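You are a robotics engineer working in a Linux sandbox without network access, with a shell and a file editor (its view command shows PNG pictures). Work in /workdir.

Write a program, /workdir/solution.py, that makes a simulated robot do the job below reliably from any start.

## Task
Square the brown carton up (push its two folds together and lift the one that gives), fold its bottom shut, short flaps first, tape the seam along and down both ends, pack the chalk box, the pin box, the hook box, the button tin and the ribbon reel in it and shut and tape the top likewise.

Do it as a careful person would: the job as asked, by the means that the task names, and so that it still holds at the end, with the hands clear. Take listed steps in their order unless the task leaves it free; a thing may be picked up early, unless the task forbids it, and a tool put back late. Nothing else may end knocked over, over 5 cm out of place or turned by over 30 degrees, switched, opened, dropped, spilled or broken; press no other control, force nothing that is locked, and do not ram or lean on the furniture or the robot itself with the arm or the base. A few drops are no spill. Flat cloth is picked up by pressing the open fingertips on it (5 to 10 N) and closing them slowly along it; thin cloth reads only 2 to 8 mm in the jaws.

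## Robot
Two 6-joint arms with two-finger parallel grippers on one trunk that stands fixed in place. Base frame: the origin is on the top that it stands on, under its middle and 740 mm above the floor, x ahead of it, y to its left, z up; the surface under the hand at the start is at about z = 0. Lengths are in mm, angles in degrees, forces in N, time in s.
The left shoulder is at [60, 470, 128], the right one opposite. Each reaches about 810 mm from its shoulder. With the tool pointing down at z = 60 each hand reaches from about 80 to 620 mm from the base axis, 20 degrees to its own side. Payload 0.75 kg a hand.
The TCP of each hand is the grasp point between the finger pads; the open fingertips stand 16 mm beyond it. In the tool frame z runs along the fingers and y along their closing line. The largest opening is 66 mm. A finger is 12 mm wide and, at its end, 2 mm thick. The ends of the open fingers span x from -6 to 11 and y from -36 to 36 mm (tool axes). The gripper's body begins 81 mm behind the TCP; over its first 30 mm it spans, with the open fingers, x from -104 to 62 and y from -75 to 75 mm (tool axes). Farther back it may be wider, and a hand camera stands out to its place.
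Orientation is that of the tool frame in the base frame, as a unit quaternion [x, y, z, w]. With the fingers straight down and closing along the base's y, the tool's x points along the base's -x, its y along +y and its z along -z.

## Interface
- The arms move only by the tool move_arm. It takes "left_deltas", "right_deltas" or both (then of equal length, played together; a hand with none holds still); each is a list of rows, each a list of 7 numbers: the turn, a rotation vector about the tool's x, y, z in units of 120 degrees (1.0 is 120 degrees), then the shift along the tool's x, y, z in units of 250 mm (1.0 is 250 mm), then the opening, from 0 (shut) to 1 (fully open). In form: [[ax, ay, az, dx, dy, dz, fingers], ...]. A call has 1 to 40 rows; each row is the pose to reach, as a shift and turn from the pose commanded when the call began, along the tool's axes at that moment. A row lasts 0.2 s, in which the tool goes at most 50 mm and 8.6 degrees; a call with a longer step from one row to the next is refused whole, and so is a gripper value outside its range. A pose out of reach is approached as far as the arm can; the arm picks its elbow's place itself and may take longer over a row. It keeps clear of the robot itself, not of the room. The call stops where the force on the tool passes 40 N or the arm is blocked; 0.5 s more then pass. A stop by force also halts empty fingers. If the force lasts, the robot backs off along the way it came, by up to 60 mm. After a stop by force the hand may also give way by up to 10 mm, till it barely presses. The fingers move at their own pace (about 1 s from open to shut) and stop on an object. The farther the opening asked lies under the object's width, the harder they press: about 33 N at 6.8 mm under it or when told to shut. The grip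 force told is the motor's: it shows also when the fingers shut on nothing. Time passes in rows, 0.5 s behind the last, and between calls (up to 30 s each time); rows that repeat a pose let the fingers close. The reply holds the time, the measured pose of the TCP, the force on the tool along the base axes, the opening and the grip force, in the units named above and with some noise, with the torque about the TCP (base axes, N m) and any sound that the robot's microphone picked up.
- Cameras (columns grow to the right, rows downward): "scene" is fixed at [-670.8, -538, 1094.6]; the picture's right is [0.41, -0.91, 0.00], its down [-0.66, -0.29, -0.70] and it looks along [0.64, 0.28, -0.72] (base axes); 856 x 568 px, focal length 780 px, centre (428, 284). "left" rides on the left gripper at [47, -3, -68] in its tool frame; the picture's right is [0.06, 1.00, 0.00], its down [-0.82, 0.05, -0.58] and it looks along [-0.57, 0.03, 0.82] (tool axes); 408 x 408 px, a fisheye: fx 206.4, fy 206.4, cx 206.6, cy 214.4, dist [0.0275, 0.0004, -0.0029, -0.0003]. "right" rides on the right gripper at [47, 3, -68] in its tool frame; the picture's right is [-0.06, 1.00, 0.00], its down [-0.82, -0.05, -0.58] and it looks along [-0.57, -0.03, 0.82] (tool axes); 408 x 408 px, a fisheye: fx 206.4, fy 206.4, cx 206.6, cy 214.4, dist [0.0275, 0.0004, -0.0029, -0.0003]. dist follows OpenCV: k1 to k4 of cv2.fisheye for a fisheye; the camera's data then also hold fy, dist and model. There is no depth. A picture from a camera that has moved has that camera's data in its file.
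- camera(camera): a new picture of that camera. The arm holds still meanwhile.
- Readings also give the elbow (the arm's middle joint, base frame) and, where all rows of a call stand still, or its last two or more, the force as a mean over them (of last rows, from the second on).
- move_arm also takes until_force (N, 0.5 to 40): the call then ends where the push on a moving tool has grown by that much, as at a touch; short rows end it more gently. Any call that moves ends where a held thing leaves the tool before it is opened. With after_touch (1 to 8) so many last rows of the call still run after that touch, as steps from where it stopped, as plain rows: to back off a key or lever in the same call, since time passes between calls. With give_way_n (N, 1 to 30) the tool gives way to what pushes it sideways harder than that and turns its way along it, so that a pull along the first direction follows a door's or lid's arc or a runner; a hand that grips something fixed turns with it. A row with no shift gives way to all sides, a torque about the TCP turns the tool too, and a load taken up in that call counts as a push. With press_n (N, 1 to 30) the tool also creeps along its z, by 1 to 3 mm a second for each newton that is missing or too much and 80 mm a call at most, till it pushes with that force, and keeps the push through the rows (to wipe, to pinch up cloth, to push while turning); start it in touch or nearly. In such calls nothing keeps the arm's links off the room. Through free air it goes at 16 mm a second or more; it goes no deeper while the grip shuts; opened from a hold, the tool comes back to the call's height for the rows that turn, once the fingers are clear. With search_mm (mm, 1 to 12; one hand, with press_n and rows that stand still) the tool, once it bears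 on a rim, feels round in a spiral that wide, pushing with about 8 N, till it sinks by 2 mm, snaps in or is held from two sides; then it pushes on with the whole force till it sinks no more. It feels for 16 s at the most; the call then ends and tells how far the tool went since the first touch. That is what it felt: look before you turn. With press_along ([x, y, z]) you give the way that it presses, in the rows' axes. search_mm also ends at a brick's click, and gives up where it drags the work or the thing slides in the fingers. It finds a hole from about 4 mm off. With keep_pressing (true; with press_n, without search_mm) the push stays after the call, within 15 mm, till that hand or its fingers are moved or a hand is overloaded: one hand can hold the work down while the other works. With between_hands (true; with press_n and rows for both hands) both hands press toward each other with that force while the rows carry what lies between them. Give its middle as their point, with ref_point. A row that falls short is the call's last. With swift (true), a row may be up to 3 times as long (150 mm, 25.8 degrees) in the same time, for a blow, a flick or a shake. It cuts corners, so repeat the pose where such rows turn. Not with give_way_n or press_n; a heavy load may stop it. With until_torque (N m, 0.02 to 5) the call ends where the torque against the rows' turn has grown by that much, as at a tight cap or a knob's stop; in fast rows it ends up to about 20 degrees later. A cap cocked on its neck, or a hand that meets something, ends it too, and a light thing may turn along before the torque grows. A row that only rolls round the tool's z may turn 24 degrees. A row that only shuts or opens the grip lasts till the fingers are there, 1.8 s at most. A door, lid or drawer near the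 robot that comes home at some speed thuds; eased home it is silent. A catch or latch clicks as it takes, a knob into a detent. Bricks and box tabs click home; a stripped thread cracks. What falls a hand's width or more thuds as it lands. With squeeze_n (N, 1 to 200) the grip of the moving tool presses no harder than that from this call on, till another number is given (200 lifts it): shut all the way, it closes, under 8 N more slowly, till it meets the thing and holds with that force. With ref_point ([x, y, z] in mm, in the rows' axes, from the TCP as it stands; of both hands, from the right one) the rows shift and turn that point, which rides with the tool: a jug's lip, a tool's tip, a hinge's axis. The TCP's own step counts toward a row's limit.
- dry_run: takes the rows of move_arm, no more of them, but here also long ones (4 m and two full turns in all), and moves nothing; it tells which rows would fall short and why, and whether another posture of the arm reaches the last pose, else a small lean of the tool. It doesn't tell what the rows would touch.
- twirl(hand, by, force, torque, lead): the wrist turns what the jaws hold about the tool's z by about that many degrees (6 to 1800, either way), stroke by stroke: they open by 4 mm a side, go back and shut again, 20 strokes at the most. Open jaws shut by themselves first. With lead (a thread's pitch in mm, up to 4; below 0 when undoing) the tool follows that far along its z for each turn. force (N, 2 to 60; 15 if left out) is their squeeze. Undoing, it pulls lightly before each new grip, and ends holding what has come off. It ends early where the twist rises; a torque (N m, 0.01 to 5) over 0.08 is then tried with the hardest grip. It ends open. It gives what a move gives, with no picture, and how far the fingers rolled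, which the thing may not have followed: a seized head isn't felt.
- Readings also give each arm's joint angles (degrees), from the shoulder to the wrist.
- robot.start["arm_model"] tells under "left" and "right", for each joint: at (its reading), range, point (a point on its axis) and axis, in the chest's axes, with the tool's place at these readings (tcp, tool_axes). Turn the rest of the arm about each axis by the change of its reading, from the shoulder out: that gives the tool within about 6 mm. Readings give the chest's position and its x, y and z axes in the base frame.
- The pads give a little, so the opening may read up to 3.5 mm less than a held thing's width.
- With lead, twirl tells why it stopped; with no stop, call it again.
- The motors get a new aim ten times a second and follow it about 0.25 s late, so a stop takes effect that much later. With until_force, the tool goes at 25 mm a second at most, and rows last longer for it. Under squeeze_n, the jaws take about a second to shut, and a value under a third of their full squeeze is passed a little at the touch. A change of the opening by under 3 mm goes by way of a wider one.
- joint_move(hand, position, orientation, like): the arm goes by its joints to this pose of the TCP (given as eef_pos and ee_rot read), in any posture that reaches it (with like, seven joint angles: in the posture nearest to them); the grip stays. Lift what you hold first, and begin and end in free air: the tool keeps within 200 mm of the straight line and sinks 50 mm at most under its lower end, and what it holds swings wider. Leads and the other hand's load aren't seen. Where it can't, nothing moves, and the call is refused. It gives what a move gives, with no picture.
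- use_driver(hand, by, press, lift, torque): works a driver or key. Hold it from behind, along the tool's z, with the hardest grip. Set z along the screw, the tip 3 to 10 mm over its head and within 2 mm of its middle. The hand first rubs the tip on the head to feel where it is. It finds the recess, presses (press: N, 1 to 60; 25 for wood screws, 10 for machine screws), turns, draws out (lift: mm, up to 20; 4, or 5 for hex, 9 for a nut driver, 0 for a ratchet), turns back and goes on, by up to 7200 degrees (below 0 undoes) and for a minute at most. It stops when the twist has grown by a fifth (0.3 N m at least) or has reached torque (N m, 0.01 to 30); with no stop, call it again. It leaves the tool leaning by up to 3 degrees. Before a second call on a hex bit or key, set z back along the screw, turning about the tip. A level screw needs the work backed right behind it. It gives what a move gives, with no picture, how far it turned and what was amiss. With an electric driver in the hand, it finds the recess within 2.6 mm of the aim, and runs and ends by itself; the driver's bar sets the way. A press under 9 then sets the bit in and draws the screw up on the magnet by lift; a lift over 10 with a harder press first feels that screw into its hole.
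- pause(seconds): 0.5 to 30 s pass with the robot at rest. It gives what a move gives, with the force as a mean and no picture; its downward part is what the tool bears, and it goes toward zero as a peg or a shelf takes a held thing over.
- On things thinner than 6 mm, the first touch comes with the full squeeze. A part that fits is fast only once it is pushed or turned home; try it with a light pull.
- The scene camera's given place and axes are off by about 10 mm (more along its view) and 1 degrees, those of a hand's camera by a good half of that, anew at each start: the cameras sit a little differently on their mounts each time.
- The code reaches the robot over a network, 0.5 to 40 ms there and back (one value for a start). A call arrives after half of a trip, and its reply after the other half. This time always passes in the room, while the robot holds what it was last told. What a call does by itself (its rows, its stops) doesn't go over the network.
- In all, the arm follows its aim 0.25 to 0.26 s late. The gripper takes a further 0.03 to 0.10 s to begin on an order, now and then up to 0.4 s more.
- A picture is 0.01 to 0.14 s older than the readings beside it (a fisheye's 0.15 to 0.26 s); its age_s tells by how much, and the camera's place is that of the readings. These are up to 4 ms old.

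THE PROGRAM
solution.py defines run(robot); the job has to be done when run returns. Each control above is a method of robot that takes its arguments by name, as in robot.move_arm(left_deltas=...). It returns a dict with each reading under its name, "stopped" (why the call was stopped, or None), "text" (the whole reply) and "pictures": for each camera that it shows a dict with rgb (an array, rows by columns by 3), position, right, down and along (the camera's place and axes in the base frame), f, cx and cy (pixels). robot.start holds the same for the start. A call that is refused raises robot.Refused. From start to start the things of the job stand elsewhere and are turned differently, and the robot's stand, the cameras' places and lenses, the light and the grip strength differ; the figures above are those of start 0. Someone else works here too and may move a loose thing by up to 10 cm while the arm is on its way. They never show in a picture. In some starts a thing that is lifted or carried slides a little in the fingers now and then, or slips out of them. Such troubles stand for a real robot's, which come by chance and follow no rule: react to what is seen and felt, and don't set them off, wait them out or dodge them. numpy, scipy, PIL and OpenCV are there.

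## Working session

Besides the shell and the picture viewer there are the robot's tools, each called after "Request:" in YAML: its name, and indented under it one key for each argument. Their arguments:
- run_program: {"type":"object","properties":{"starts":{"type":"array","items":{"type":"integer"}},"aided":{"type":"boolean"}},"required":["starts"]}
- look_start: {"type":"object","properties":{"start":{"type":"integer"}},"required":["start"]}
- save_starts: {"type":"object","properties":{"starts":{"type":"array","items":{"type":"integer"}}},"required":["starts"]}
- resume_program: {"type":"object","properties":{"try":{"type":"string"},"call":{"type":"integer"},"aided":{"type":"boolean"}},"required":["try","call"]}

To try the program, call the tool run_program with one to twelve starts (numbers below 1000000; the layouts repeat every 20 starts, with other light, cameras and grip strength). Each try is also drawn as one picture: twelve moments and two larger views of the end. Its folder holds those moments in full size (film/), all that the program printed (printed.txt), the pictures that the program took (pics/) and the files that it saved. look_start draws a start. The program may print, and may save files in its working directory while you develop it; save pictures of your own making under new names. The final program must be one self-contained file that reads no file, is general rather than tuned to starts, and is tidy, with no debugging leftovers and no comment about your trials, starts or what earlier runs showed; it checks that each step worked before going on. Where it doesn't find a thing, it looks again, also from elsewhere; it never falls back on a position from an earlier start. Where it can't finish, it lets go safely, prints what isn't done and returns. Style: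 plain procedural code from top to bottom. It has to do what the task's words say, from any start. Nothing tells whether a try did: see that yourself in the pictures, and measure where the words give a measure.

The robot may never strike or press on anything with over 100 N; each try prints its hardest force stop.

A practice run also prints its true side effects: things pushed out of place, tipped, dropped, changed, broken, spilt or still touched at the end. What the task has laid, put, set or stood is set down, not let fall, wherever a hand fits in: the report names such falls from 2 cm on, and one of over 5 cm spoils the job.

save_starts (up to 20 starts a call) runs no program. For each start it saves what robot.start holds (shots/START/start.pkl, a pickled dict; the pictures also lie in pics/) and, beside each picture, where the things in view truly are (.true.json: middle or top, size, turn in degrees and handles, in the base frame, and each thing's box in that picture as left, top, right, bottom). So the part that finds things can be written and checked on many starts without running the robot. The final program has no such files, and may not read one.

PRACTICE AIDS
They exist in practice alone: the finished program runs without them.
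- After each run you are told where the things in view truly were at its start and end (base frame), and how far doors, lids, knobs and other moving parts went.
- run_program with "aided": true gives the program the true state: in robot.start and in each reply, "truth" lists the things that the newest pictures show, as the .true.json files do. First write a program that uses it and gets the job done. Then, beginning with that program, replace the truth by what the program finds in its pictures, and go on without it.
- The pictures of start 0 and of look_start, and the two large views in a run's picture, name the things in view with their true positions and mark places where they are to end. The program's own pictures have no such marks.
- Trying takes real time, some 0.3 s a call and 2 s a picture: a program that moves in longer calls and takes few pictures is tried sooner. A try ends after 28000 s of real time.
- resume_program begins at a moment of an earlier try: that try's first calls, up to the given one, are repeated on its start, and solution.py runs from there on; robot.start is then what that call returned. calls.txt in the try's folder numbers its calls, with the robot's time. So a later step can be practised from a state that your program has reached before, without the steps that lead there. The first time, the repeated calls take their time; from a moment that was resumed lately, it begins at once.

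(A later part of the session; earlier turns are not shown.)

```bash
cd /workdir; sed -n 1,330p src/p3.py
```

```text
# ---------------------------------------------------------------- sliding things about

WORK = placed(200, -20, 15)  # where both hands reach the carton and the tape gun passes the camera pole
STATIONS = [(x, y) for x in range(130, 251, 15) for y in range(180, 331, 15)]  # for the board, left of the carton


def drag(ways, force):
    """Presses the fingertips of one or both hands on a thing and slides it along their ways. It takes two hands to turn it."""
    swing(**{hand: shifted(way[0], Z * 70) for hand, way in ways.items()})
    move(**{hand: shifted(way[0], Z * 20) for hand, way in ways.items()})
    settle(*ways)
    for hand in ways:
        touch(hand, -Z, 45)
    give = {hand: Z * (rig.aim[hand].p[2] - way[0].p[2]) for hand, way in ways.items()}
    if max(offset[2] for offset in give.values()) < 14:
        paths = {hand: ways[hand][:1] * 3 + path + path[-1:] * 2 for hand, path in in_steps(ways, 30, 6).items()}
        for step in range(1, min(len(path) for path in paths.values())):
            for hand, path in paths.items():
                softness = min(1.2, (np.linalg.norm(level(path[step].p - SHOULDER[hand])) / 420) ** 2)
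                give[hand] = (give[hand] + 0.7 * level(path[step - 1].p - pose_of(hand).p) * (step > 2)
                              - Z * softness * np.clip(force - force_on(hand)[2], -10, 10))
            move(**{hand: shifted(path[step], give[hand]) for hand, path in paths.items()}, mm=15, deg=3)
    move(**{hand: [Pose(pose_of(hand).p + Z * rise, rig.aim[hand].R) for rise in (5, 70)] for hand in ways})


def slide(hand, spot, way, opening, force):
    """Drags a thing by one spot through a list of its poses."""
    points = [local(pose, *spot) for pose in way]
    reaches = [np.linalg.norm(level(point - SHOULDER[hand])) for point in points]
    nearest = int(np.argmin(reaches))
    inward = way[nearest].R.T @ unit(level(SHOULDER[hand] - points[nearest]))
    rig.opening[hand] = opening
    drag({hand: [tips_at(point, slanted(pose.R @ inward, np.interp(reach, [240, 420, 600], [22, 0, -18]), pose.R @ inward))
                 for pose, point, reach in zip(way, points, reaches)]}, force)


def gap_to(name, item, points):
    """Level distance of points from an item's outline."""
    size = ITEMS[name]
    offset = ((points - item.p) @ item.R)[..., :2]
    if size.round:
        return np.linalg.norm(offset, axis=-1) - size.width / 2
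    beyond = np.abs(offset) - [size.length / 2, size.width / 2]
    return np.linalg.norm(np.maximum(beyond, 0), axis=-1) + np.minimum(beyond.max(axis=-1), 0)


def free_spot(board, items, way):
    """The place on the board with most room for two fingertips."""
    def worth(spot):
        points = [local(pose, *spot) for pose in way]
        reaches = [np.linalg.norm(level(point - SHOULDER[LEFT])) for point in points]
        nearest = int(np.argmin(reaches))
        across = way[nearest].R.T @ np.cross(Z, unit(level(SHOULDER[LEFT] - points[nearest])))
        tips = spot + np.outer([-30, 0, 30], across)
        room = [(BOARD[:2] - np.abs(tips[:, :2])).min() + 10, 35, min(reaches) - 130]
        room += [gap_to(name, item, board.p + tips @ board.R.T).min() for name, item in items.items()]
        return min(room) - 0.03 * np.linalg.norm(spot[:2])
    return max((np.array([x, y, BOARD[2]]) for x in range(-110, 111, 10) for y in range(-70, 71, 10)), key=worth)


def alike(pose, other, period=180):
    """A pose turned by half turns so that it lies as the other does."""
    return placed(*pose.p[:2], yaw_of(other) + wrapped(yaw_of(pose) - yaw_of(other), period))


def carried(items, board, place):
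    """Where the items come to lie when the board is moved."""
    R = place.R @ board.R.T
    return {name: Pose(place.p + R @ (item.p - board.p), R @ item.R) for name, item in items.items()}


def outline(pose, first, last, half_width):
    corners = [local(pose, x, y * half_width) for x, y in ((first, -1), (last, -1), (last, 1), (first, 1), (first, -1))]
    return np.vstack([np.linspace(*side, 12) for side in zip(corners, corners[1:])])


def board_room(board, items, taken):
    """The board's least clearance from the points taken, the pole, the left arm's base and the back of the table."""
    beyond = np.abs((np.vstack([taken, [[48, 0, 0], [34, 34, 0], [0, 48, 0]]]) - board.p) @ board.R)[:, :2] - BOARD[:2]
    edge = outline(board, -BOARD[0], BOARD[0], BOARD[1])
    room = [beyond.max(axis=1).min(), (np.interp(edge[:, 1], [190, 260], [375, 320]) - edge[:, 0]).min()]
    return min(room + [gap_to(name, item, SHOULDER[LEFT]) - 95 for name, item in items.items()])


def slide_board(worth, enough, near, stations):
    """Slides the board to where it is worth most, till it is worth enough; returns it and the items as they then lie."""
    board, items = see_board(near)
    for attempt in range(5):
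        places = [placed(x, y, yaw_of(board)) for x, y in stations]
        if worth(board, items) > enough:
            return board, items
        goal = max(places, key=lambda place: worth(place, carried(items, board, place)) - 0.02 * apart(place, board)[0])
        if worth(board, items) > worth(goal, carried(items, board, goal)) - 4 - 3 * attempt:
            return board, items
        way = [board, goal]
        if apart(board, goal)[0] > 150:
            low = min(way, key=lambda pose: pose.p[1])
            way.insert(1, placed(min(low.p[0], 215), max(low.p[1], 110), yaw_of(board)))
        slide(LEFT, free_spot(board, items, way), way, 56, 16)
        board, items = see_board(goal)
    raise Trouble('the board does not slide to its place')


def clear_board(board):
    """Makes room for squaring the carton up."""
    taken = np.vstack([outline(SQUARING, -140, 260, 122), outline(WORK, -HALF_LENGTH, HALF_LENGTH, HALF_WIDTH + 30)])
    return slide_board(lambda place, items: min(25, board_room(place, items, taken)), 8, board, STATIONS)[0]


def return_board(home, board):
    slide_board(lambda place, items: -apart(place, home)[0], -15, board, [home.p[:2]])


# ---------------------------------------------------------------- squaring up

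SQUARING = placed(183, -45, -121)  # the wall that lies on the table, with the flat carton between pole and leaflet


def bring_sleeve(sleeve):
    """Slides the flat carton, whose x runs from its left fold to its right one, to where it is squared up."""
    for attempt in range(5):
        distance, angle = apart(sleeve, SQUARING)
        if distance < 9 + 2 * attempt and angle < 4 + attempt:
            return sleeve
        if sleeve.p[1] < -230:
            way = [sleeve, placed(70 + 0.4 * sleeve.p[0], -205, yaw_of(sleeve))]
            slide(RIGHT, [-35, 0, 12], way, FULL_OPENING, 10)
        else:
            way = [sleeve, SQUARING]
            if sleeve.p[1] < -140:
                way.insert(1, placed(148, -130, (yaw_of(sleeve) + 3 * yaw_of(SQUARING)) / 4))
            rig.opening.update(left=0, right=0)
            drag({LEFT: [tips_at(local(pose, -90, 5, 9), pose.R @ slanted(X, 33, -X)) for pose in way],
                  RIGHT: [tips_at(local(pose, 65, 60, 13), pose.R @ slanted(X, 3, X)) for pose in way]}, 10)
            nudge(LEFT, Z * 80 + Y * 130)
        sleeve, _ = see_sleeve(way[-1])
    raise Trouble('the flat carton does not slide to its place')


def squeeze_folds(u, start, force):
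    """The right hand pushes the carton against the left one, keeping its height and line, till it bears with a force."""
    idle, backstop = force_on(RIGHT) @ u, pose_of(LEFT).p
    for _ in range(22):
        off = start.p - pose_of(RIGHT).p
        push = force_on(RIGHT) @ u - idle
        if push > force:
            return
        given, backstop = level(backstop - pose_of(LEFT).p), pose_of(LEFT).p
        move(left=shifted(rig.aim[LEFT], given * 2 + u * 1.5 * (push > 5)),
             right=shifted(rig.aim[RIGHT], -u * (3 if push > 5 else 6) + (off - u * (off @ u)) * 0.8), mm=5)


def open_sleeve(sleeve, angle, force):
    """Pushes the two folds together and lifts the right one till the walls stand about square. Returns the right hinge."""
    u, v = sleeve.R[:, 0], sleeve.R[:, 1]
    flat = angle < 8
    left = tips_at(local(sleeve, -126, -12), slanted(u, 42, -v))
    right = tips_at(local(sleeve, 132 + 151 * cos(angle), -12, 0 if flat else 151 * sin(angle) - 6), slanted(-u, 4, u))
    rig.opening.update(left=0, right=0)
    swing(left=shifted(left, Z * 100), right=shifted(right, Z * 100))
    move(left=shifted(left, Z * 25), right=shifted(right, Z * 25))
    settle(LEFT, RIGHT)
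    touch(LEFT, -Z, 45)
    left = Pose(left.p + Z * (pose_of(LEFT).p[2] - 4 - left.p[2]), left.R)
    if flat:
        touch(RIGHT, -Z, 45)
        right = Pose(right.p + Z * (pose_of(RIGHT).p[2] + 3 - right.p[2]), right.R)
    move(left=left, right=right, hold=1)
    settle(RIGHT)
    squeeze_folds(u, right, force if flat else 4)
    touching = {hand: Pose(pose_of(hand).p, rig.aim[hand].R) for hand in SHOULDER}
    load = {hand: rig.aim[hand].p - touching[hand].p for hand in SHOULDER}
    for now in [step for step in (5, 8, 12, 20, 30, 45, 60, 75, 84) if step > angle]:
        share = np.clip(1.3 - now / 30, 0.3, 1) if flat else 1
        arc = 150 * (u * (cos(now) - cos(angle)) + Z * (sin(now) - sin(angle)))
        move(left=shifted(touching[LEFT], level(load[LEFT]) * share - Z * 4),
             right=shifted(touching[RIGHT], load[RIGHT] * share + arc), mm=8, hold=1)
    return level(pose_of(LEFT).p) + u * 238


def overbend(hinge, u):
    """Leans the walls over as far as they go, so that they spring back to square. Returns where the right hinge ends."""
    R = slanted(u, 26, u)

    def at(angle, sink):
        return tips_at(hinge + 153 * (u * cos(angle) + Z * sin(angle)) + u * 6 - Z * (6 + sink), R)

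    move(right=[at(90, 0), at(97, 8)], deg=4, mm=8, hold=1)
    out = shifted(rig.aim[LEFT], Z * 40 - u * 30)
    move(left=[out, shifted(out, Z * 130 - u * 80)], mm=20)
    move(right=[at(105, 10), at(115, 10)], mm=8)
    move(right=[at(125, 10), at(135, 10), at(150, 10)], mm=5, until_force=15)
    hinge = level(pose_of(RIGHT).p + R[:, 2] * 16) + u * 102
    wait(25)
    move(right=[at(angle, min(8, (angle - 110) / 2)) for angle in (130, 120, 110, 100, 88, 76)], mm=10)
    nudge(RIGHT, Z * 80 + u * 20)
    return hinge


def square_up():
    """Returns the pose of the wall that the opened carton lies on."""
    sleeve, angle = see_sleeve()
    for force in (22, 26, 28, 28):
        if angle < 8:
            sleeve = bring_sleeve(sleeve)
        u = sleeve.R[:, 0]
        hinge = overbend(open_sleeve(sleeve, angle, force), u)
        sleeve, angle = see_sleeve(Pose(hinge - u * 112, sleeve.R), 90)
        if abs(angle - 92) < 12:
            return sleeve
    raise Trouble('the carton does not stay square')


def push_past_pole(sleeve):
    """Pushes the opened carton along till the right hand can get at its bottom flaps."""
    u = sleeve.R[:, 0]
    travel = (sleeve.p[1] + 160) / -u[1]
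    start = tips_at(local(sleeve, -134, 0, 35), slanted(u, 43, -u))
    rig.opening[LEFT] = FULL_OPENING
    swing(left=shifted(start, Z * 60 - u * 20))
    move(left=start)
    settle(LEFT)
    nudge(LEFT, u * (travel + 18), mm=12, hold=1)
    nudge(LEFT, Z * 110 + Y * 230 + X * 60)
    return see_sleeve(shifted(sleeve, u * travel), 90)


def stand_on_top(sleeve, angle):
    """Takes the lying carton by its upper bottom flap and stands it at the work place, bottom up."""
    centre = local(sleeve, 151 * cos(angle), 0, 151 * sin(angle) - 73)
    hold = np.array([20., -100., 77.])
    grip = pointing([-sin(35) * cos(12), cos(35) * cos(12), -sin(12)], X)
    grasp = Pose(centre + sleeve.R @ hold, sleeve.R @ grip)
    before = shifted(grasp, grasp.R[:, 2] * -70)
    rig.opening[RIGHT] = FULL_OPENING
    swing(right=shifted(before, Z * 50 - Y * 40))
    move(right=before)
    settle(RIGHT)
    move(right=grasp, hold=1)
    set_jaws(RIGHT, 0, squeeze_n=200)
    swivel = wrapped(yaw_of(WORK) + 180 - yaw_of(sleeve))
    path = []
    for tipped, moved, turned in ((20, 0, 0), (45, 0.1, 0), (70, 0.4, 0), (90, 0.8, 0.2), (90, 1, 0.6), (90, 1, 1)):
        R = turn(Z, swivel * turned) @ sleeve.R @ turn(X, -tipped)
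        point = sleeve.p + (WORK.p - sleeve.p) * moved + Z * (120 * sin(tipped) + 79 * cos(tipped) + 20)
        path.append(Pose(point + R @ hold, R @ turn(X, min(12, tipped / 5)) @ grip))
    move(right=path, mm=20, deg=6)
    settle(RIGHT)
    nudge(RIGHT, -Z * 20, mm=6, hold=1)
    set_jaws(RIGHT, 40)
    nudge(RIGHT, Z * 70)


# ---------------------------------------------------------------- flaps

def on_both_sides(at, steps):
    """Poses for both hands; side is 1 for the left hand and -1 for the right one."""
    return {hand: [at(side, *np.atleast_1d(step)) for step in steps] for hand, side in ((LEFT, 1), (RIGHT, -1))}


def swing_both(at, step):
    swing(**{hand: way[0] for hand, way in on_both_sides(at, [step]).items()})


def spread_long_flaps(box, middle, last):
    """Bends them outwards, which makes room for the hands. Each open hand straddles a flap."""
    def at(side, angle, rise=0):
        out = box.R[:, 1] * side
        tip = (local(box, 0, 73 * side, middle + LONG_CREASE + rise)
               + 45 * (Z * cos(angle) + out * sin(angle)) + 3 * (Z * sin(angle) - out * cos(angle)))
        return tips_at(tip + 33 * (out * cos(10) - Z * sin(10)), slanted(-out, 10, box.R[:, 0]))

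    rig.opening.update(left=FULL_OPENING, right=FULL_OPENING)
    swing_both(at, (-25, 70))
    move(**on_both_sides(at, [(-25, 50)]))
    settle(LEFT, RIGHT)
    move(**on_both_sides(at, [(-25, 5)]), mm=15)
    settle(LEFT, RIGHT)
    move(**on_both_sides(at, np.linspace(-10, last, 8)), mm=7, hold=1)
    wait(2)
    move(**on_both_sides(at, [last - 25, last - 50, (last - 65, 20), (last - 65, 80)]), mm=15)


# fingertips on their way round a short flap: inwards from the crease, height over it, slant of the hand. At first the
# finger's back overhangs the flap's edge like a wedge, which presses the carton on the table.
SHORT_FLAP_ARC = [(-45, 54, -20), (-22, 50, -20), (0, 40, -20), (16, 30, -12), (32, 17, 2), (42, 2, 16), (43, -14, 16),
                  (34, -30, 10), (22, -40, 4)]


def fold_short_flaps(box, middle, seconds):
    """Both at once, and far down into the carton, so that they spring back level."""
    def at(side, inwards, height, slant):
        out, own = box.R[:, 0] * side, box.R[:, 1] * side
        return tips_at(local(box, (110 - inwards) * side, 0, middle + SHORT_CREASE + height),
                       pointing(-Z - out * tan(slant) - own * tan(19), own))

    rig.opening.update(left=0, right=0)
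    swing_both(at, (-40, 115, -20))
    move(**on_both_sides(at, SHORT_FLAP_ARC[:1]))
    settle(LEFT, RIGHT)
    follow(**on_both_sides(at, SHORT_FLAP_ARC[1:]))
    wait(seconds)
    move(**on_both_sides(at, [(34, -25, 10), (44, 0, 14), (44, 40, 14), (30, 115, 0)]), mm=12)


# fingertips on their way round a long flap: distance from the seam, height over the crease, slant of the hand
LONG_FLAP_ARC = [(168, -5, 15), (148, 2, 18), (135, 22, 22), (112, 42, 28), (88, 54, 34), (64, 54, 42), (44, 42, 50),
                 (34, 24, 56), (32, 10, 56), (32, -2, 56)]


def fold_long_flaps(box, middle):
    """Folds them from both sides, which also brings the carton to the work place. The right hand stays on its flap."""
    def at(side, across, height, slant):
        place = between(box, WORK, np.interp(across, [42, 88], [1, 0]))
        out = place.R[:, 1] * side
        R = slanted(-out, min(slant, 33) if side > 0 else slant, out)
        return tips_at(local(place, 10, across * side, middle + LONG_CREASE + height), R)

    rig.opening.update(left=56, right=56)
    swing_both(at, (168, 110, 15))
    move(**on_both_sides(at, LONG_FLAP_ARC[:1]))
    settle(LEFT, RIGHT)
    move(**on_both_sides(at, LONG_FLAP_ARC), mm=8, deg=3, hold=1)
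    wait(8)
    move(left=[at(1, *step) for step in LONG_FLAP_ARC[-2:-6:-1] + [(88, 80, 34)]], mm=15)


def hold_long_flaps(box, middle):
    """The left hand takes over both flaps, one finger on each, at the near end."""
    a, b = box.R[:, 0], box.R[:, 1]
```

```bash
cd /workdir; sed -n 331,620p src/p3.py
```

```text
    back, across = b * sin(25) - a * cos(25), a * sin(25) + b * cos(25)

    def at(angle, rise=0):
        tip = (local(box, -68, 75, middle + LONG_CREASE + rise) - across * 26
               + 52 * (Z * cos(angle) - b * sin(angle)) + 8 * (b * cos(angle) + Z * sin(angle)))
        return tips_at(tip, slanted(-back, 30, back))

    rig.opening[LEFT] = 50
    swing(left=at(10, 45))
    move(left=at(25, 20))
    settle(LEFT)
    move(left=[at(45), at(70), at(90), at(90, -20)], mm=8, hold=1)
    away = shifted(rig.aim[RIGHT], Z * 50 - b * 50)
    move(right=[away, shifted(away, Z * 60 - b * 80)])


# ---------------------------------------------------------------- the tape gun

GUN_GRIP = 50.  # ahead of the handle's middle; from there the handle's end comes to rest under the hand's bracket


def gun_grasp(gun):
    ahead = gun.R[:, 0]
    return Pose(local(gun, GUN_GRIP, 0, GUN_HEIGHT), slanted(ahead, 39, ahead))


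def in_reach(hand, poses):
    p0, R0 = rig.aim[hand]
    rows = [[*map(float, turn_vector(R0.T @ R) / 120), *map(float, R0.T @ (p - p0) / 250), 1.] for p, R in poses]
    return 'fall short' not in rig.robot.dry_run(**{hand + '_deltas': rows})['text']


def take_gun():
    """Returns where the gun lay."""
    gun = see_gun()
    for _ in range(3):
        grasp = gun_grasp(gun)
        swing(right=shifted(grasp, Z * 130))
        if in_reach(RIGHT, [shifted(grasp, Y * 8)]):
            break
        goal = shifted(gun, -Y * 20)
        slide(RIGHT, HUB + Z * 2 * GUN_HEIGHT, [gun, goal], 50, 14)
        gun = see_gun(goal)
    rig.opening[RIGHT] = 58
    move(right=shifted(grasp, Z * 40))
    settle(RIGHT)
    move(right=grasp, hold=1)
    settle(RIGHT)
    set_jaws(RIGHT, 0, squeeze_n=200)
    nudge(RIGHT, Z * 150, mm=15)
    return gun


def put_gun(gun):
    grasp = gun_grasp(gun)
    swing(right=shifted(grasp, Z * 190))
    move(right=shifted(grasp, Z * 70), hold=1)
    settle(RIGHT)
    move(right=grasp, mm=8, hold=1)
    settle(RIGHT)
    set_jaws(RIGHT, 54)
    nudge(RIGHT, Z * 120)


# the roller's aim: along the seam, over the lid, and how far the gun leans towards its way. The aim lies
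# inside the carton; the arm's give turns that into the pressure that makes the tape stick.
UP_FAR_END = [(140, -50, 5), (100, -50, 5), (85, -50, 5), (88, -25, 5), (90, 0, 5), (90, 14, 5), (75, 14, 8), (60, 0, 10),
              (40, -12, 10), (0, -12, 10)]
DOWN_NEAR_END = [(-40, -15, 20), (-80, -15, 36), (-100, -10, 50), (-108, -2, 55), (-124, -2, 55), (-122, -10, 55),
                 (-112, -18, 55), (-100, -26, 55), (-92, -36, 55), (-90, -50, 55)]


def tape_seam(box, middle):
    a, b = box.R[:, 0], box.R[:, 1]
    ahead = np.array([cos(54), 0, sin(54)])
    grip = Pose(ahead * (ROLLER[0] - GUN_GRIP) - Y * ROLLER[1], np.column_stack([ahead, -Y, np.cross(ahead, -Y)]))

    def at(along, height, lean):
        R = turn(b, -lean) @ np.column_stack([-Z, a, -b]) @ grip.R.T
        return Pose(local(box, along, 0, middle + LID + height) - R @ grip.p, R)

    nudge(RIGHT, Z * 120)
    swing(right=shifted(at(60, 150, 30), -Y * 230))
    move(right=[at(150, 40, 28), at(160, -10, 20), at(150, -45, 12)], hold=1)
    settle(RIGHT)
    grip = see_grip(box, middle, grip)
    move(right=[at(*step) for step in UP_FAR_END], mm=7, deg=2.5, hold=1)
    back = b * cos(30) + a * sin(30)
    side_hold = tips_at(local(box, -20, 58, middle + LID + 3), slanted(-back, 48, back))
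    lifted = shifted(rig.aim[LEFT], Z * 50)
    rig.opening[LEFT] = 30
    move(left=[lifted, shifted(lifted, b * 90), shifted(side_hold, Z * 40), shifted(side_hold, Z * 15)])
    settle(LEFT)
    move(left=shifted(side_hold, -Z * 22), mm=8, hold=1)
    move(right=[at(*step) for step in DOWN_NEAR_END], mm=7, deg=2.5, hold=1)
    for lean in (50, 46, 42, 38, 34, 30):
        move(right=at(-90, -50, lean), deg=2, hold=1)
        if 'snap' in rig.reading['text']:
            break
    nudge(RIGHT, -a * 50 - b * 15, mm=10)
    nudge(RIGHT, Z * 90 - b * 70, mm=15)
    lifted = shifted(rig.aim[LEFT], Z * 40)
    move(left=[lifted, shifted(lifted, Z * 50 + X * 80 + Y * 40)])
    nudge(RIGHT, X * 100 - Y * 130 + Z * 20)


def shut_and_tape(middle, spread):
    box = see_carton(WORK, middle, dict(long=spread, short=0))
    fold_short_flaps(box, middle, 12)
    box = see_carton(box, middle, dict(long=spread, short=90))
    fold_long_flaps(box, middle)
    box = see_carton(WORK, middle, dict(long=(50, 90), short=90), [LEFT])
    hold_long_flaps(box, middle)
    box = see_carton(box, middle, dict(long=90, short=90), [RIGHT])
    gun = take_gun()
    tape_seam(box, middle)
    put_gun(gun)
    return see_carton(WORK, middle, dict(long=90, short=90))


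# ---------------------------------------------------------------- turning over and carrying

def turn_over(box):
    """Pinches the long walls between one left and two right fingertips and rolls the carton about that line."""
    def both(angle, height, share, gap):
        place = between(box, WORK, share)
        a, b = place.R[:, 0], place.R[:, 1]
        centre = local(place, 12 * sin(angle), 0, height)
        pivot = pointing(-b - Z * tan(35) - a * tan(25), -Z) @ turn(Z, 240)
        up, pitch = turn(b, -angle) @ (Z * cos(15) - a * sin(15)), 32 * cos(angle)
        roller = pointing(b * cos(pitch) - up * sin(pitch), up)
        return tips_at(centre + b * (82 + gap), pivot), tips_at(centre - b * (82 + gap), roller)

    def go(*stages, **options):
        left, right = zip(*[both(*stage) for stage in stages])
        move(left=list(left), right=list(right), **options)

    rig.opening.update(left=0, right=FULL_OPENING)
    swing(*[shifted(pose, Z * 60) for pose in both(0, 130, 0, 22)])
    go((0, 115, 0, 25), (0, 115, 0, 15))
    settle(LEFT, RIGHT)
    go((0, 115, 0, -9), mm=5, hold=1)
    go(*[(angle, height, share, -9) for angle, height, share in (
        (0, 150, 0), (15, 180, 0.2), (45, 190, 0.4), (90, 190, 0.6), (135, 190, 0.8), (165, 120, 1), (180, 80, 1))], mm=15, deg=6)
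    go((180, 50, 1, -9), mm=6, hold=1)
    go((180, 55, 1, 20), mm=8)
    go((180, 190, 1, 30))


def clear_carton(box):
    """Slides the packed carton between both hands to the right, off the board's place."""
    def both(place, gap, height=55):
        b = place.R[:, 1]
        return (tips_at(local(place, 0, HALF_WIDTH + 5 + gap, height), slanted(-b, np.interp(place.p[1], [-140, -35], [62, 25]), b)),
                tips_at(local(place, 0, -HALF_WIDTH - 7 - gap, height), slanted(b, 15, -b)))

    def go(*stages, **options):
        left, right = zip(*[both(*stage) for stage in stages])
        move(left=list(left), right=list(right), **options)

    way = [placed(180, -25, 15), placed(177, -35, -15), placed(155, -140, -15), placed(165, -255, -5)]
    rig.opening.update(left=FULL_OPENING, right=FULL_OPENING)
    swing(*both(box, 15, 130))
    go((box, 15))
    settle(LEFT, RIGHT)
    go((box, -4), mm=5)
    go(*[(place, -4) for place in way], mm=12, deg=3, hold=1)
    go((way[-1], 6, 60), (way[-1], 6, 160), mm=15)
    return way[-1]


# ---------------------------------------------------------------- packing

HAND_CORNERS = np.array([[x, y, z] for x, y, z in (
    [(-104, y, -81) for y in (-21, 21)] + [(62, y, -53) for y in (-15, 15)]
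    + [(x, y, z) for x in (-18, 18) for y in (-75, 75) for z in (-81, -111)])], float)


def grasp_room(name, grasp, items, box):
    """The least clearance of a grasp: from the arm's limits and base, the other items and the carton's flaps."""
    half = ITEMS[name].width / 2 + 18
    fingers = grasp.p + np.array([[x, y, 0] for x in (-10, 10) for y in (-half, half)]) @ grasp.R.T
    corners = grasp.p + HAND_CORNERS @ grasp.R.T
    offset = np.abs((corners - box.p) @ box.R)
    room = [2 * joint_room(LEFT, shifted(grasp, Z * rise)) for rise in (0, 45)]
    room.append(np.linalg.norm((corners - SHOULDER[LEFT])[:, :2], axis=1).min() - 100)
    room.append((offset - [HALF_LENGTH, 135, 165]).max(axis=1).min())
    room += [gap_to(other, item, fingers).min() + 8 for other, item in items.items() if other != name]
    return min(room)


def item_grasp(item, bracket_side, lean):
    out = turn(Z, bracket_side)[:, 0]
    return Pose(item.p + Z * 24 - out * 8 * sin(lean), slanted(out, lean, -out))


def best_grasp(name, items, box):
    """Returns the clearance, the compass direction of the hand's bracket and the lean."""
    item = items[name]
    sides = range(0, 360, 20) if ITEMS[name].round else (yaw_of(item), yaw_of(item) + 180)
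    return max((min(grasp_room(name, item_grasp(item, side, lean), items, box), 22 - abs(lean - 22) / 10), side, lean)
               for side in sides for lean in (16, 22, 28))


def pick(name, item, side, lean):
    size = ITEMS[name]
    rig.opening[LEFT] = min(FULL_OPENING, size.width + 18)
    grasp = item_grasp(item, side, lean)
    swing(left=Pose(np.array([245., 185., 200.]), grasp.R))
    move(left=shifted(grasp, Z * 45), hold=1)
    settle(LEFT)
    seen = see_item(name, item)
    if not size.round:
        side += wrapped(yaw_of(seen) - yaw_of(item), 180)
    grasp = item_grasp(seen, side, lean)
    move(left=shifted(grasp, Z * 30), hold=1)
    settle(LEFT)
    touch(LEFT, -Z, 50)
    rig.aim[LEFT] = Pose(pose_of(LEFT).p, grasp.R)
    nudge(LEFT, Z * 3)
    height = pose_of(LEFT).p[2] - item.p[2]
    set_jaws(LEFT, 0, squeeze_n=20)
    nudge(LEFT, Z * 45, mm=15)
    return height


def place(name, box, floor, hang, lean):
    """Boxes are stacked right of the middle and round things left of it, clear of where the short flaps swing."""
    size = ITEMS[name]
    across = 33 if size.round else -31
    side = yaw_of(box) + (90 - 25 if size.round else -90)
    out = turn(Z, side)[:, 0]
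    goal = Pose(local(box, 0, across, floor + hang) - out * 8 * sin(lean), slanted(out, lean, -out))
    above = Pose(local(box, 0, across * 0.6, 205), slanted(out, 5, -out))
    move(left=Pose(np.array([245., 185., 205.]), rig.aim[LEFT].R))
    swing(left=above)
    move(left=Pose(local(box, 0, across * 0.7, 130), slanted(out, 10, -out)), hold=1)
    settle(LEFT)
    move(left=shifted(goal, Z * 22), mm=12, hold=1)
    settle(LEFT)
    touch(LEFT, -Z, 40)
    rig.aim[LEFT] = Pose(pose_of(LEFT).p, goal.R)
    nudge(LEFT, Z)
    set_jaws(LEFT, min(FULL_OPENING, size.width + 14))
    move(left=[shifted(rig.aim[LEFT], Z * 50 - out * 8), above], mm=20)


def pack(box, board):
    floors = {True: 6., False: 6.}
    taken = outline(box, -HALF_LENGTH, HALF_LENGTH, HALF_WIDTH + 10)
    for name, size in ITEMS.items():
        def worth(place, items):
            room = min(25, board_room(place, items, taken))
            return room if room < 3 else min(room + 10, best_grasp(name, items, box)[0])

        board, items = slide_board(worth, 8, board, STATIONS)
        _, side, lean = best_grasp(name, items, box)
        hang = pick(name, items[name], side, lean)
        place(name, box, floors[size.round], hang, lean)
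        floors[size.round] += size.height
    return board


# ---------------------------------------------------------------- the job

def run(robot):
    connect(robot)
    home, _ = see_board()
    board = clear_board(home)
    stand_on_top(*push_past_pole(square_up()))
    spread_long_flaps(see_carton(WORK, BOTTOM_UP, dict(long=0, short=0)), BOTTOM_UP, 85)
    box = shut_and_tape(BOTTOM_UP, -25)
    turn_over(box)
    box = see_carton(WORK, UPRIGHT, dict(long=0, short=0))
    spread_long_flaps(box, UPRIGHT, 110)
    box = see_carton(box, UPRIGHT, dict(long=-45, short=0))
    swing(right=Pose(np.array([230., -400., 280.]), DOWN))
    board = pack(box, board)
    box = shut_and_tape(UPRIGHT, -45)
    clear_carton(box)
    return_board(home, board)
```

```bash
cd /workdir; cat dev/w.py; cat /tmp/views.py; cat /tmp/a.py; cat dev/t.py; cat dev/v.py; cat dev/chk.py; nproc; free -g
```

```text
# ================================================================ DEV WRAPPER
import pickle, traceback
DEV = SimpleNamespace(label=[], calls=[], pics=[], truth={}, seen={}, n=0, log=open('log.txt', 'w'), scene=0)
_STD=('time_s','left_eef','left_ee_','left_con','left_ft','left_wid','left_grip','left_joint','left_elb','right_eef','right_ee_','right_con','right_ft','right_wid','right_grip','right_joint','right_elb','chest','left_mean','right_mean','stops so far','stopped in','left joints','right joints')
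MP={'brown carton':('centre',(0,0,-77)),'brown carton back wall':('centre',(0,0,77)),'brown carton left wall':('centre',(-112,0,0)),'brown carton right wall':('centre',(112,0,0))}
for _e,_s in (('top',1),('bottom',-1)):
    for _n,_p in (('front',(0,45.5,-77)),('back',(0,45.5,77)),('left',(-112,41.5,0)),('right',(112,41.5,0))): MP[f'brown carton {_n} {_e} flap']=('pivot',(_p[0],_p[1]*_s,_p[2]))
def _I(v): return ','.join(str(int(round(x))) for x in v)
def cpose(T):
    A=[];B=[]
    for n,(k,p) in MP.items():
        if n in T and k in T[n]: A.append(p); B.append(T[n][k])
    A=np.array(A,float);B=np.array(B,float); R=Rotation.align_vectors(B-B.mean(0),A-A.mean(0))[0].as_matrix()
    return B.mean(0)-R@A.mean(0),R
def cstate(T):
    s=' '.join(f"{n[13]}{n.split()[-2][0].upper() if 'flap' in n else 'W'}={t['now']:.0f}" for n,t in sorted(T.items()) if 'now' in t and n[13:] not in('back wall','right wall') and abs(t['now'])>3 or n=='brown carton left wall')
    w=T.get('brown carton left wall',{}).get('now',0)
    try:
        if abs(w-90)<12:
            c,R=cpose(T); s=f"c {_I(c)} yaw {wrapped(heading(R[:,0]),180):.0f} v {_I(R[:,1]*100)} "+s
        elif 'brown carton inside' in T:
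            t=T['brown carton inside']; s=f"in {_I(t['top'])} yaw {t['yaw']} "+s
    except Exception: pass
    return s
def say(*a):
    s=' '.join(str(x) for x in a); print(s); DEV.log.write('>> '+s+'\n')
class Spy:
    def __init__(s, robot): s.r=robot; s.start=robot.start; s.Refused=robot.Refused
    def __getattr__(s, name):
        fn=getattr(s.r,name)
        def w(**k):
            r=fn(**k); DEV.n+=1; T={t['name']:t for t in r.get('truth',[])}; lab='/'.join(DEV.label)
            if name=='dry_run': DEV.log.write(f"{DEV.n} {lab} dry {r['text'][:200]}\n"); return r
            DEV.truth=T
            if name=='camera':
                DEV.seen.update(T); DEV.pics.append(dict(n=DEV.n,label=lab,cam=k['camera'],pic=r['pictures'][k['camera']],truth=T,read={a:b for a,b in rig.reading.items() if a not in('pictures','truth','text')}))
                DEV.log.write(f"{DEV.n} {lab} cam {k['camera']} {cstate(T)}\n")
                return r
            e=' // '.join(l for l in r['text'].split('\n') if not l.startswith(_STD))
            hs=''
            for h in (LEFT,RIGHT):
                if h+'_deltas' in k or name=='pause':
                    p=np.array(r[h+'_eef_pos']); hs+=f" {h[0]} {_I(p)} e {_I(p-rig.aim[h].p)} F {_I(r[h+'_contact_force'])} w{r[h+'_width']:.0f} |"
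            if 'slide_board' in lab and 'trimmings board' in T: hs+=f" B {_I(T['trimmings board']['centre'][:2])} {T['trimmings board']['yaw']:.0f}"
            DEV.log.write(f"{DEV.n} {DEV.label[-1] if DEV.label else ''} t{r['time_s']:.0f}{hs} {cstate(T)} {'STOP '+r['stopped'][:60] if r['stopped'] else ''} {e[:160]}\n"); DEV.log.flush()
            if (r['stopped'] and 'until_force' not in k) or 'reach' in e or 'leant' in e or 'thud' in e: print(f'  !{DEV.n}',lab,r['stopped'],e[:150])
            DEV.calls.append(dict(n=DEV.n,label=lab,aim={h:tuple(v) for h,v in rig.aim.items()},read={a:b for a,b in r.items() if a!='pictures'}))
            return r
        return w
def scene(tag=''):
    """a scene picture, which also makes the truth list full"""
    if DEV.scene: DEV.label.append('scene'+tag); picture('scene'); DEV.label.pop()
def seen_now(pics):
    T={t['name']:t for t in rig.reading.get('truth',[])}
    for e in DEV.pics[-len(pics):]: T.update(e['truth'])
    return T
def true_board(pics,near,*a):
    T=seen_now(pics); b=T['trimmings board']; board=placed(*b['centre'][:2],b['yaw'])
    items={n:shifted(placed(*T[n]['centre'][:2],T[n]['yaw']),Z*12) for n in ITEMS if n in T and 10<T[n]['foot_top_z'][0]<16 and (np.abs(board.R.T@(T[n]['centre']-board.p))[:2]<BOARD[:2]).all()}
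    return (board if near is None else alike(board,near)),items
def true_item(pics,name,near):
    t=seen_now(pics)[name]; return shifted(placed(*t['centre'][:2],t['yaw']),Z*12)
def true_sleeve(pics,near,angle):
    T=seen_now(pics); N=lambda n:T.get('brown carton '+n)
    w=N('left wall')['now'] if N('left wall') else 180-N('back wall')['now'] if N('back wall') else N('right wall')['now']
    if N('inside'): t=N('inside'); P=placed(*t['top'][:2],t['yaw']); return shifted(P,P.R[:,1]*40),w
    t=N('back wall'); P=placed(*t['centre'][:2],heading(t['axis'])+90)
    if P.R[1,0]>0: P=placed(*P.p[:2],yaw_of(P)+180)
    return shifted(P,-P.R[:,0]*150*cos(w)),w
def true_carton(pics,near,middle,flaps):
    c,R=cpose(seen_now(pics)); return alike(placed(c[0],c[1],heading(R[:,0])),near)
def true_gun(pics,near):
    for k in range(3):
        if 'red tape gun' in seen_now(pics): break
        nudge(RIGHT,Y*40); pics=[picture(RIGHT)]
    t=seen_now(pics)['red tape gun']; return placed(*t['handles'][0][:2],t['yaw'])
def gun_now(T,b):
    t=T['red tape gun']; H=np.array(t['handles'][0]); e=unit(np.array(t['centre'])-H); y=unit(np.cross(-b,e)); k=np.arctan2(17,94)
    Xg=e*np.cos(k)-y*np.sin(k); Yg=e*np.sin(k)+y*np.cos(k); return H+236*Xg-34*Yg,Xg
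def true_grip(pics,box,middle,grip):
    a,b=box.R[:,0],box.R[:,1]; P,Xg=gun_now(seen_now(pics),b); p,R=pose_of(RIGHT)
    Rg=turn(b,-np.degrees(np.arcsin(Xg@a)))@np.column_stack([-Z,a,-b]); g=Pose(R.T@(P-p),R.T@Rg)
    say('  grip',_I(g.p),_I(turn_vector(grip.R.T@g.R))); return g
for _n in 'board item sleeve carton gun grip'.split():
    if 'fit_'+_n not in globals(): globals()['fit_'+_n]=globals()['true_'+_n]
def _wrap(name,loud):
    fn=globals()[name]
    def w(*a,**k):
        DEV.label.append(name+(':'+a[0].split()[0] if a and isinstance(a[0],str) and a[0] in ITEMS else '')); n0=DEV.n
        try: r=fn(*a,**k)
        finally: lab=DEV.label.pop()
        if loud>1: scene(lab)
        if loud: say(f"{n0+1}-{DEV.n} {lab} t{rig.reading['time_s']:.0f}",cstate(DEV.truth))
        return r
    globals()[name]=w
for _n in 'drag slide see_board see_sleeve see_carton see_gun see_grip see_item squeeze_folds bring_sleeve slide_board take_gun put_gun pick'.split():
    if _n in globals(): _wrap(_n,0)
for _n in 'open_sleeve overbend push_past_pole stand_on_top fold_short_flaps spread_long_flaps fold_long_flaps hold_long_flaps tape_seam turn_over clear_carton place'.split():
    if _n in globals(): _wrap(_n,2)
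_run=run
def run(robot):
    try:
        if 'trial' in globals(): connect(Spy(robot)); trial()
        else: _run(Spy(robot))
    except BaseException: say(traceback.format_exc()[-900:])
    finally:
        pickle.dump(DEV.pics,open('pics.pkl','wb')); pickle.dump(DEV.calls,open('calls.pkl','wb')); DEV.log.close()
SURVEY = [((270, 330, 340), (330, 100, 0), 0), ((250, 190, 350), (400, 300, 60), 0), ((210, 180, 330), (260, -60, 0), 0),
          ((300, 240, 390), (600, 100, 100), 40), ((230, 280, 420), (270, 220, 0), 70), ((330, 230, 330), (210, 230, 0), -30),
          ((350, 440, 350), (330, 170, 0), -50), ((330, 540, 370), (430, 280, 60), 30), ((290, 400, 400), (620, 330, 150), -40)]


def survey_pose(hand, place, target, roll):
    mirror = np.array([1, -MIRROR[hand], 1.])
    fingers = (np.array(target) - place) * mirror
    return Pose(place * mirror, pointing(fingers, SHOULDER[hand] - place * mirror - Z * 200) @ turn(Z, roll * MIRROR[hand]))
import sys; sys.path.insert(0,'/workdir/dev')
import chk,numpy as np
g=chk.load('src/p1.py','../tmp/views.py'); f=chk.Fake(); g['connect'](f); globals().update(g)
for v in SURVEY:
    P={h:survey_pose(h,*v) for h in SHOULDER}; print(np.round(joints_for(RIGHT,P[RIGHT])),round(joint_room(LEFT,P[LEFT])))
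    f.label=str(v); play({h:joint_path(h,rig.aim[h],P[h]) for h in P})
chk.report(f,True); print(f.rep()['time_s'])
def trial():
    rng=np.random.default_rng(1)
    board,items=see_board()
    held={}
    for hand,name in ((RIGHT,'hook box'),(LEFT,'pin box')):
        if hand==RIGHT: swing(left=Pose(np.array([300.,400,250]),DOWN))
        it=items[name]; back=unit(level(SHOULDER[hand]-it.p)); x=it.R[:,0]*np.sign(it.R[:,0]@back)
        G=Pose(it.p+Z*18,slanted(-x,15,x))
        if joint_room(hand,G)<0: G=Pose(G.p,slanted(-back,20,x))
        swing(**{hand:shifted(G,Z*90)}); move(**{hand:shifted(G,Z*40)},hold=2); settle(hand); picture(hand)
        move(**{hand:G},mm=8,hold=1); settle(hand); set_jaws(hand,0,squeeze_n=30); picture(hand); nudge(hand,Z*200)
        say(hand,width_of(hand))
        if hand==RIGHT: swing(right=Pose(np.array([230.,-400,280]),DOWN))
    for hand in (LEFT,RIGHT):
        DEV.label.append('cal'+hand); n=0
        while n<28:
            s=1 if hand==LEFT else -1
            p=np.array([rng.uniform(110,270),s*rng.uniform(-10,200),rng.uniform(130,330)])
            back=unit(level(SHOULDER[hand]-p))
            R=slanted(turn(Z,rng.uniform(-70,70))@-back,rng.uniform(0,50),turn(Z,rng.uniform(-120,120))@back)
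            P=Pose(p,R)
            if joint_room(hand,P)<12 or (p-R[:,2]*200)[0]<110 or (p-R[:,2]*100)[0]>260: continue
            swing(**{hand:P},hold=2); n+=1
        picture(hand); swing(**{hand:Pose(np.array([230.,s*400,280]),DOWN)}); DEV.label.pop()
"""offline helpers for perception"""
import sys,pickle,glob,cv2,numpy as np,time
sys.path.insert(0,'/workdir/dev')
import chk
g=chk.load('src/p1.py','src/p2.py','src/p3.py'); globals().update(g)
w=open('/workdir/dev/w.py').read(); exec(w[w.index("MP={"):w.index("def cstate")])
def V(e):
    h=e['cam']; r=e['read']; return view_of(e['pic'],Pose(np.array(r[h+'_eef_pos'],float),Rotation.from_quat(r[h+'_ee_rot']).as_matrix()))
def draw(e,view,faces,im=None,col=(0,255,0),k=2):
    if im is None: im=cv2.resize(e['pic']['rgb'][:,:,::-1],None,fx=k,fy=k,interpolation=cv2.INTER_CUBIC)
    p,a,vis,sil=rims_from(view.p,faces)
    for u,s in zip(project(view,p[vis]),sil[vis]): cv2.circle(im,tuple(((u+0.5)*k).astype(int)),1,col if s else (255,0,255),-1)
    return im
def sheet(ims,cols,out='/tmp/s.png',crop=None):
    if crop: ims=[i[crop[0]:crop[1],crop[2]:crop[3]] for i in ims]
    ims=ims+[ims[0]*0]*(-len(ims)%cols); cv2.imwrite(out,np.vstack([np.hstack(ims[i:i+cols]) for i in range(0,len(ims),cols)]))
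def camerr(v,u): 
    R=u.R@v.R.T; return np.r_[v.tool.R.T@turn_vector(R), v.tool.R.T@(u.p-v.tool.p-R@(v.p-v.tool.p))]
def survey():
    for s in (1,4,7,8,9,10,11,12,13,14,16,18): yield s,pickle.load(open(f'/workdir/runs/005_start{s}/log.pkl','rb'))
def TT(e): return e['truth'] if isinstance(e['truth'],dict) else {t['name']:t for t in e['truth']}
def I(v): return ' '.join(f'{x:5.1f}' for x in v)
from scipy.optimize import least_squares
def truecam(v,fit,faces,true):
    """camera pose implied by a fit and the true pose -> error as rotation about TCP and shift, tool axes"""
    u=fit; R=true.R@u[0].R.T; c=u[1]; c=c._replace(p=true.p+R@(c.p-u[0].p),R=R@c.R); return camerr(v,c)
def VC(e):
    v=V(e); m=mount_error(v); return v._replace(p=v.p+v.tool.R@m) if m is not None else v
def pics(pat,label=None,cam=None):
    for f in sorted(glob.glob(f'/workdir/runs/{pat}/pics.pkl')):
        for e in pickle.load(open(f,'rb')):
            e['run']=f.split('/')[-2]
            if e['cam']!='scene' and (label is None or label in e['label']) and cam in(None,e['cam']): yield e
def tsleeve(T):
    N=lambda n:T.get('brown carton '+n)
    w=N('left wall')['now'] if N('left wall') else 180-N('back wall')['now'] if N('back wall') else N('right wall')['now']
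    if N('inside'): t=N('inside'); P=placed(*t['top'][:2],t['yaw']); return shifted(P,P.R[:,1]*40),w
    t=N('back wall'); P=placed(*t['centre'][:2],heading(t['axis'])+90)
    if P.R[1,0]>0: P=placed(*P.p[:2],yaw_of(P)+180)
    return shifted(P,-P.R[:,0]*150*cos(w)),w
def tcarton(T):
    c,R=cpose(T); P=alike(placed(c[0],c[1],heading(R[:,0])),WORK); end='bottom' if c[2]>90 else 'top'
    ang={}
    for n in('front','back','left','right'):
        t=T.get(f'brown carton {n} {end} flap'); loc=P.R.T@R@np.array(MP[f'brown carton {n} top flap'][1])*[1,1,0]
        key=('left' if loc[1]>0 else 'right') if n in('front','back') else ('far' if loc[0]>0 else 'near')
        ang[key]=t['now'] if t else np.nan
    return P,(BOTTOM_UP if c[2]>90 else UPRIGHT),[ang[k] for k in('left','right','far','near')]
"""kinematic stand-in with obstacle clearances. use: import chk; g=chk.load(); chk.start(g); call steps; chk.report()"""
import sys,pickle,numpy as np,runpy
sys.path.insert(0,'/workdir/dev')
from col import handpts,box,Rot,rot,unit,ik,LO,HI,shoulder,L3
from lay import truth
from scipy.spatial import cKDTree
LEAF=[(np.array(t['centre'][:2]),t['yaw']) for t in (truth(s)['carton leaflet'] for s in range(20))]
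def leaf(P,which=(7,15,6,8,0)):
    P=P[(P[:,0]>250)&(P[:,1]<0)&(P[:,2]<320)]
    best=99
    if not len(P): return best
    for s in which:
        c,yaw=LEAF[s]; R=rot([0,0,1],yaw)[:2,:2]; q=(P[:,:2]-c)@R; z=P[:,2]
        d=np.stack([np.abs(q[:,0])-210,(np.abs(q[:,1])-96.5+0.364*z)*0.94,z-265],1)
        best=min(best,(np.linalg.norm(np.maximum(d,0),axis=1)+np.minimum(d.max(1),0)).min())
    return best
def seg(P,a,b):
    t=np.clip((P-a)@(b-a)/((b-a)@(b-a)),0,1); return np.linalg.norm(P-a-t[:,None]*(b-a),axis=1)
def pole(P):
    return min((seg(P,np.array([8,18,85.]),np.array([-150,18,570.]))-23).min(),np.hypot(np.maximum(r-48,0),np.maximum(P[:,2]-90,0)).min())
K=np.arange(0,6.28,0.8)
def tube(a,b,r):
    d=unit(b-a); e=unit(np.cross(d,[0.3,0.5,0.8])); f=np.cross(d,e)
    return (np.linspace(a,b,16)[:,None]+r*(np.outer(np.cos(K),e)+np.outer(np.sin(K),f))).reshape(-1,3)
def disc(c,r,z0,z1): return np.array([[c[0]+r*np.cos(k),c[1]+r*np.sin(k),z] for k in np.arange(0,6.28,0.2) for z in np.linspace(z0,z1,5)])
GUN=np.vstack([box((-60,70),(-12,12),(-12,12)),disc((131,26.5),53,-25,25),disc((236,-34),11.5,-27,27),box((70,225),(-30,0),(-29,29))])
import functools
hp=functools.cache(handpts)
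class Fake:
    class Refused(Exception): pass
    def __init__(s):
        D=np.diag([-1.,1,-1]); s.p={'left':(np.array([395.,470,225]),D),'right':(np.array([299.,-453,230]),D)}; s.g={'left':66,'right':66}
        s.force={'left':[0,0,0],'right':[0,0,0]}; s.extra={}; s.label=''; s.W={}; s.rows=0; s.calls=0; s.q={}; s.start=s.rep(); s.obst={}; s.fine=2
    def rep(s,stopped=None):
        r=dict(stopped=stopped,text='',time_s=s.rows*0.2+s.calls*0.5,pictures={c:{'rgb':np.zeros((9,9,3),np.uint8)} for c in('scene','left','right')})
        for h,(p,R) in s.p.items():
            q=ik(h,p,R); q=np.zeros(6) if q is None else q
            r.update({h+'_eef_pos':list(p),h+'_ee_rot':list(Rot.from_matrix(R).as_quat()),h+'_width':s.g[h],h+'_contact_force':s.force[h],h+'_mean force':s.force[h],h+'_joint angles':list(q[:2])+[0]+list(q[2:])})
        return r
    def camera(s,camera): return s.rep()
    def pause(s,seconds): s.rows+=seconds*5; return s.rep()
    def note(s,k,v,h):
        w=s.W.setdefault(s.label,{})
        if v<w.get(k,(999,))[0]: w[k]=(v,h[0],s.calls,np.round(s.p[h][0]).astype(int).tolist())
    def check(s,moved):
        A={}
        for h,(p,R) in s.p.items():
            H=hp(round(s.g[h]))
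            if h in s.extra: H=np.vstack([H,s.extra[h]])
            H=p+H@R.T; q=ik(h,p,R); sg=-1 if h=='left' else 1
            span=np.linalg.norm(p-R[:,2]*L3-shoulder(h)); A[h]=H
            if h in moved: s.note('reach',600-span,h)
            if q is None: continue
            e=shoulder(h)+rot([0,0,1],sg*q[0])@rot([0,1,0],q[1])@[60,0,300]; A[h]=np.vstack([H,tube(e,p-R[:,2]*L3,32)])
            if h not in moved: continue
            m=np.minimum(q-LO,HI-q); s.note('q%d'%(1,2,4,5,6,7)[m.argmin()],m.min(),h); s.note('sing',q[4],h)
            if h in s.q and np.abs(q-s.q[h]).max()>60: s.note('JUMP',-np.abs(q-s.q[h]).max(),h)
            s.q[h]=q
            if h=='left': s.note('wall',80-300*np.sin(np.radians(-q[1]))*np.sin(np.radians(q[0])),h)
            s.note('pole',pole(A[h]),h); s.note('leaf',leaf(A[h]),h)
            b=shoulder(h); s.note('self',min(seg(H,b*[1,1,0],b).min()-70,seg(H,b,e).min()-40),h)
            for k,f in s.obst.items(): s.note(k,f(H,h),h)
        s.note('hh',cKDTree(A['left']).query(A['right'],distance_upper_bound=40)[0].min(),moved[0])
    def move_arm(s,**k):
        s.calls+=1; p0=dict(s.p); moved=[h for h in s.p if h+'_deltas' in k]; n=len(k[moved[0]+'_deltas']); assert n<=40
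        if 'until_force' in k: n=max(1,int(n*0.6))
        for i in range(n):
            s.rows+=1
            for h in moved:
                r=np.array(k[h+'_deltas'][i]); p,R=p0[h]; new=(p+R@r[3:6]*250,R@Rot.from_rotvec(np.radians(r[:3]*120)).as_matrix())
                assert np.linalg.norm(new[0]-s.p[h][0])<50 and np.degrees(Rot.from_matrix(new[1].T@s.p[h][1]).magnitude())<8.6,(s.label,h,i)
                s.p[h]=new; s.g[h]=r[6]*66
            if i%s.fine==0 or i==n-1: s.check(moved)
        return s.rep('as much as was asked' if 'until_force' in k else None)
LIM=dict(reach=12,wall=15,pole=20,leaf=15,self=15,hh=22,sing=15)
def report(f,full=False):
    for l,w in f.W.items():
        print(l,'; '.join(f"{k} {v[0]:.0f}"+(f" {v[1]}#{v[2]}{v[3]}" if full else v[1]) for k,v in w.items() if v[0]<LIM.get(k,10)))
    f.W={}
def load(*files):
    g={}; exec(compile(''.join(open('/workdir/'+f).read() for f in files),'prog','exec'),g); return g
2
               total        used        free      shared  buff/cache   available
Mem:               3           0           3           0           0           3
Swap:              0           0           0
```

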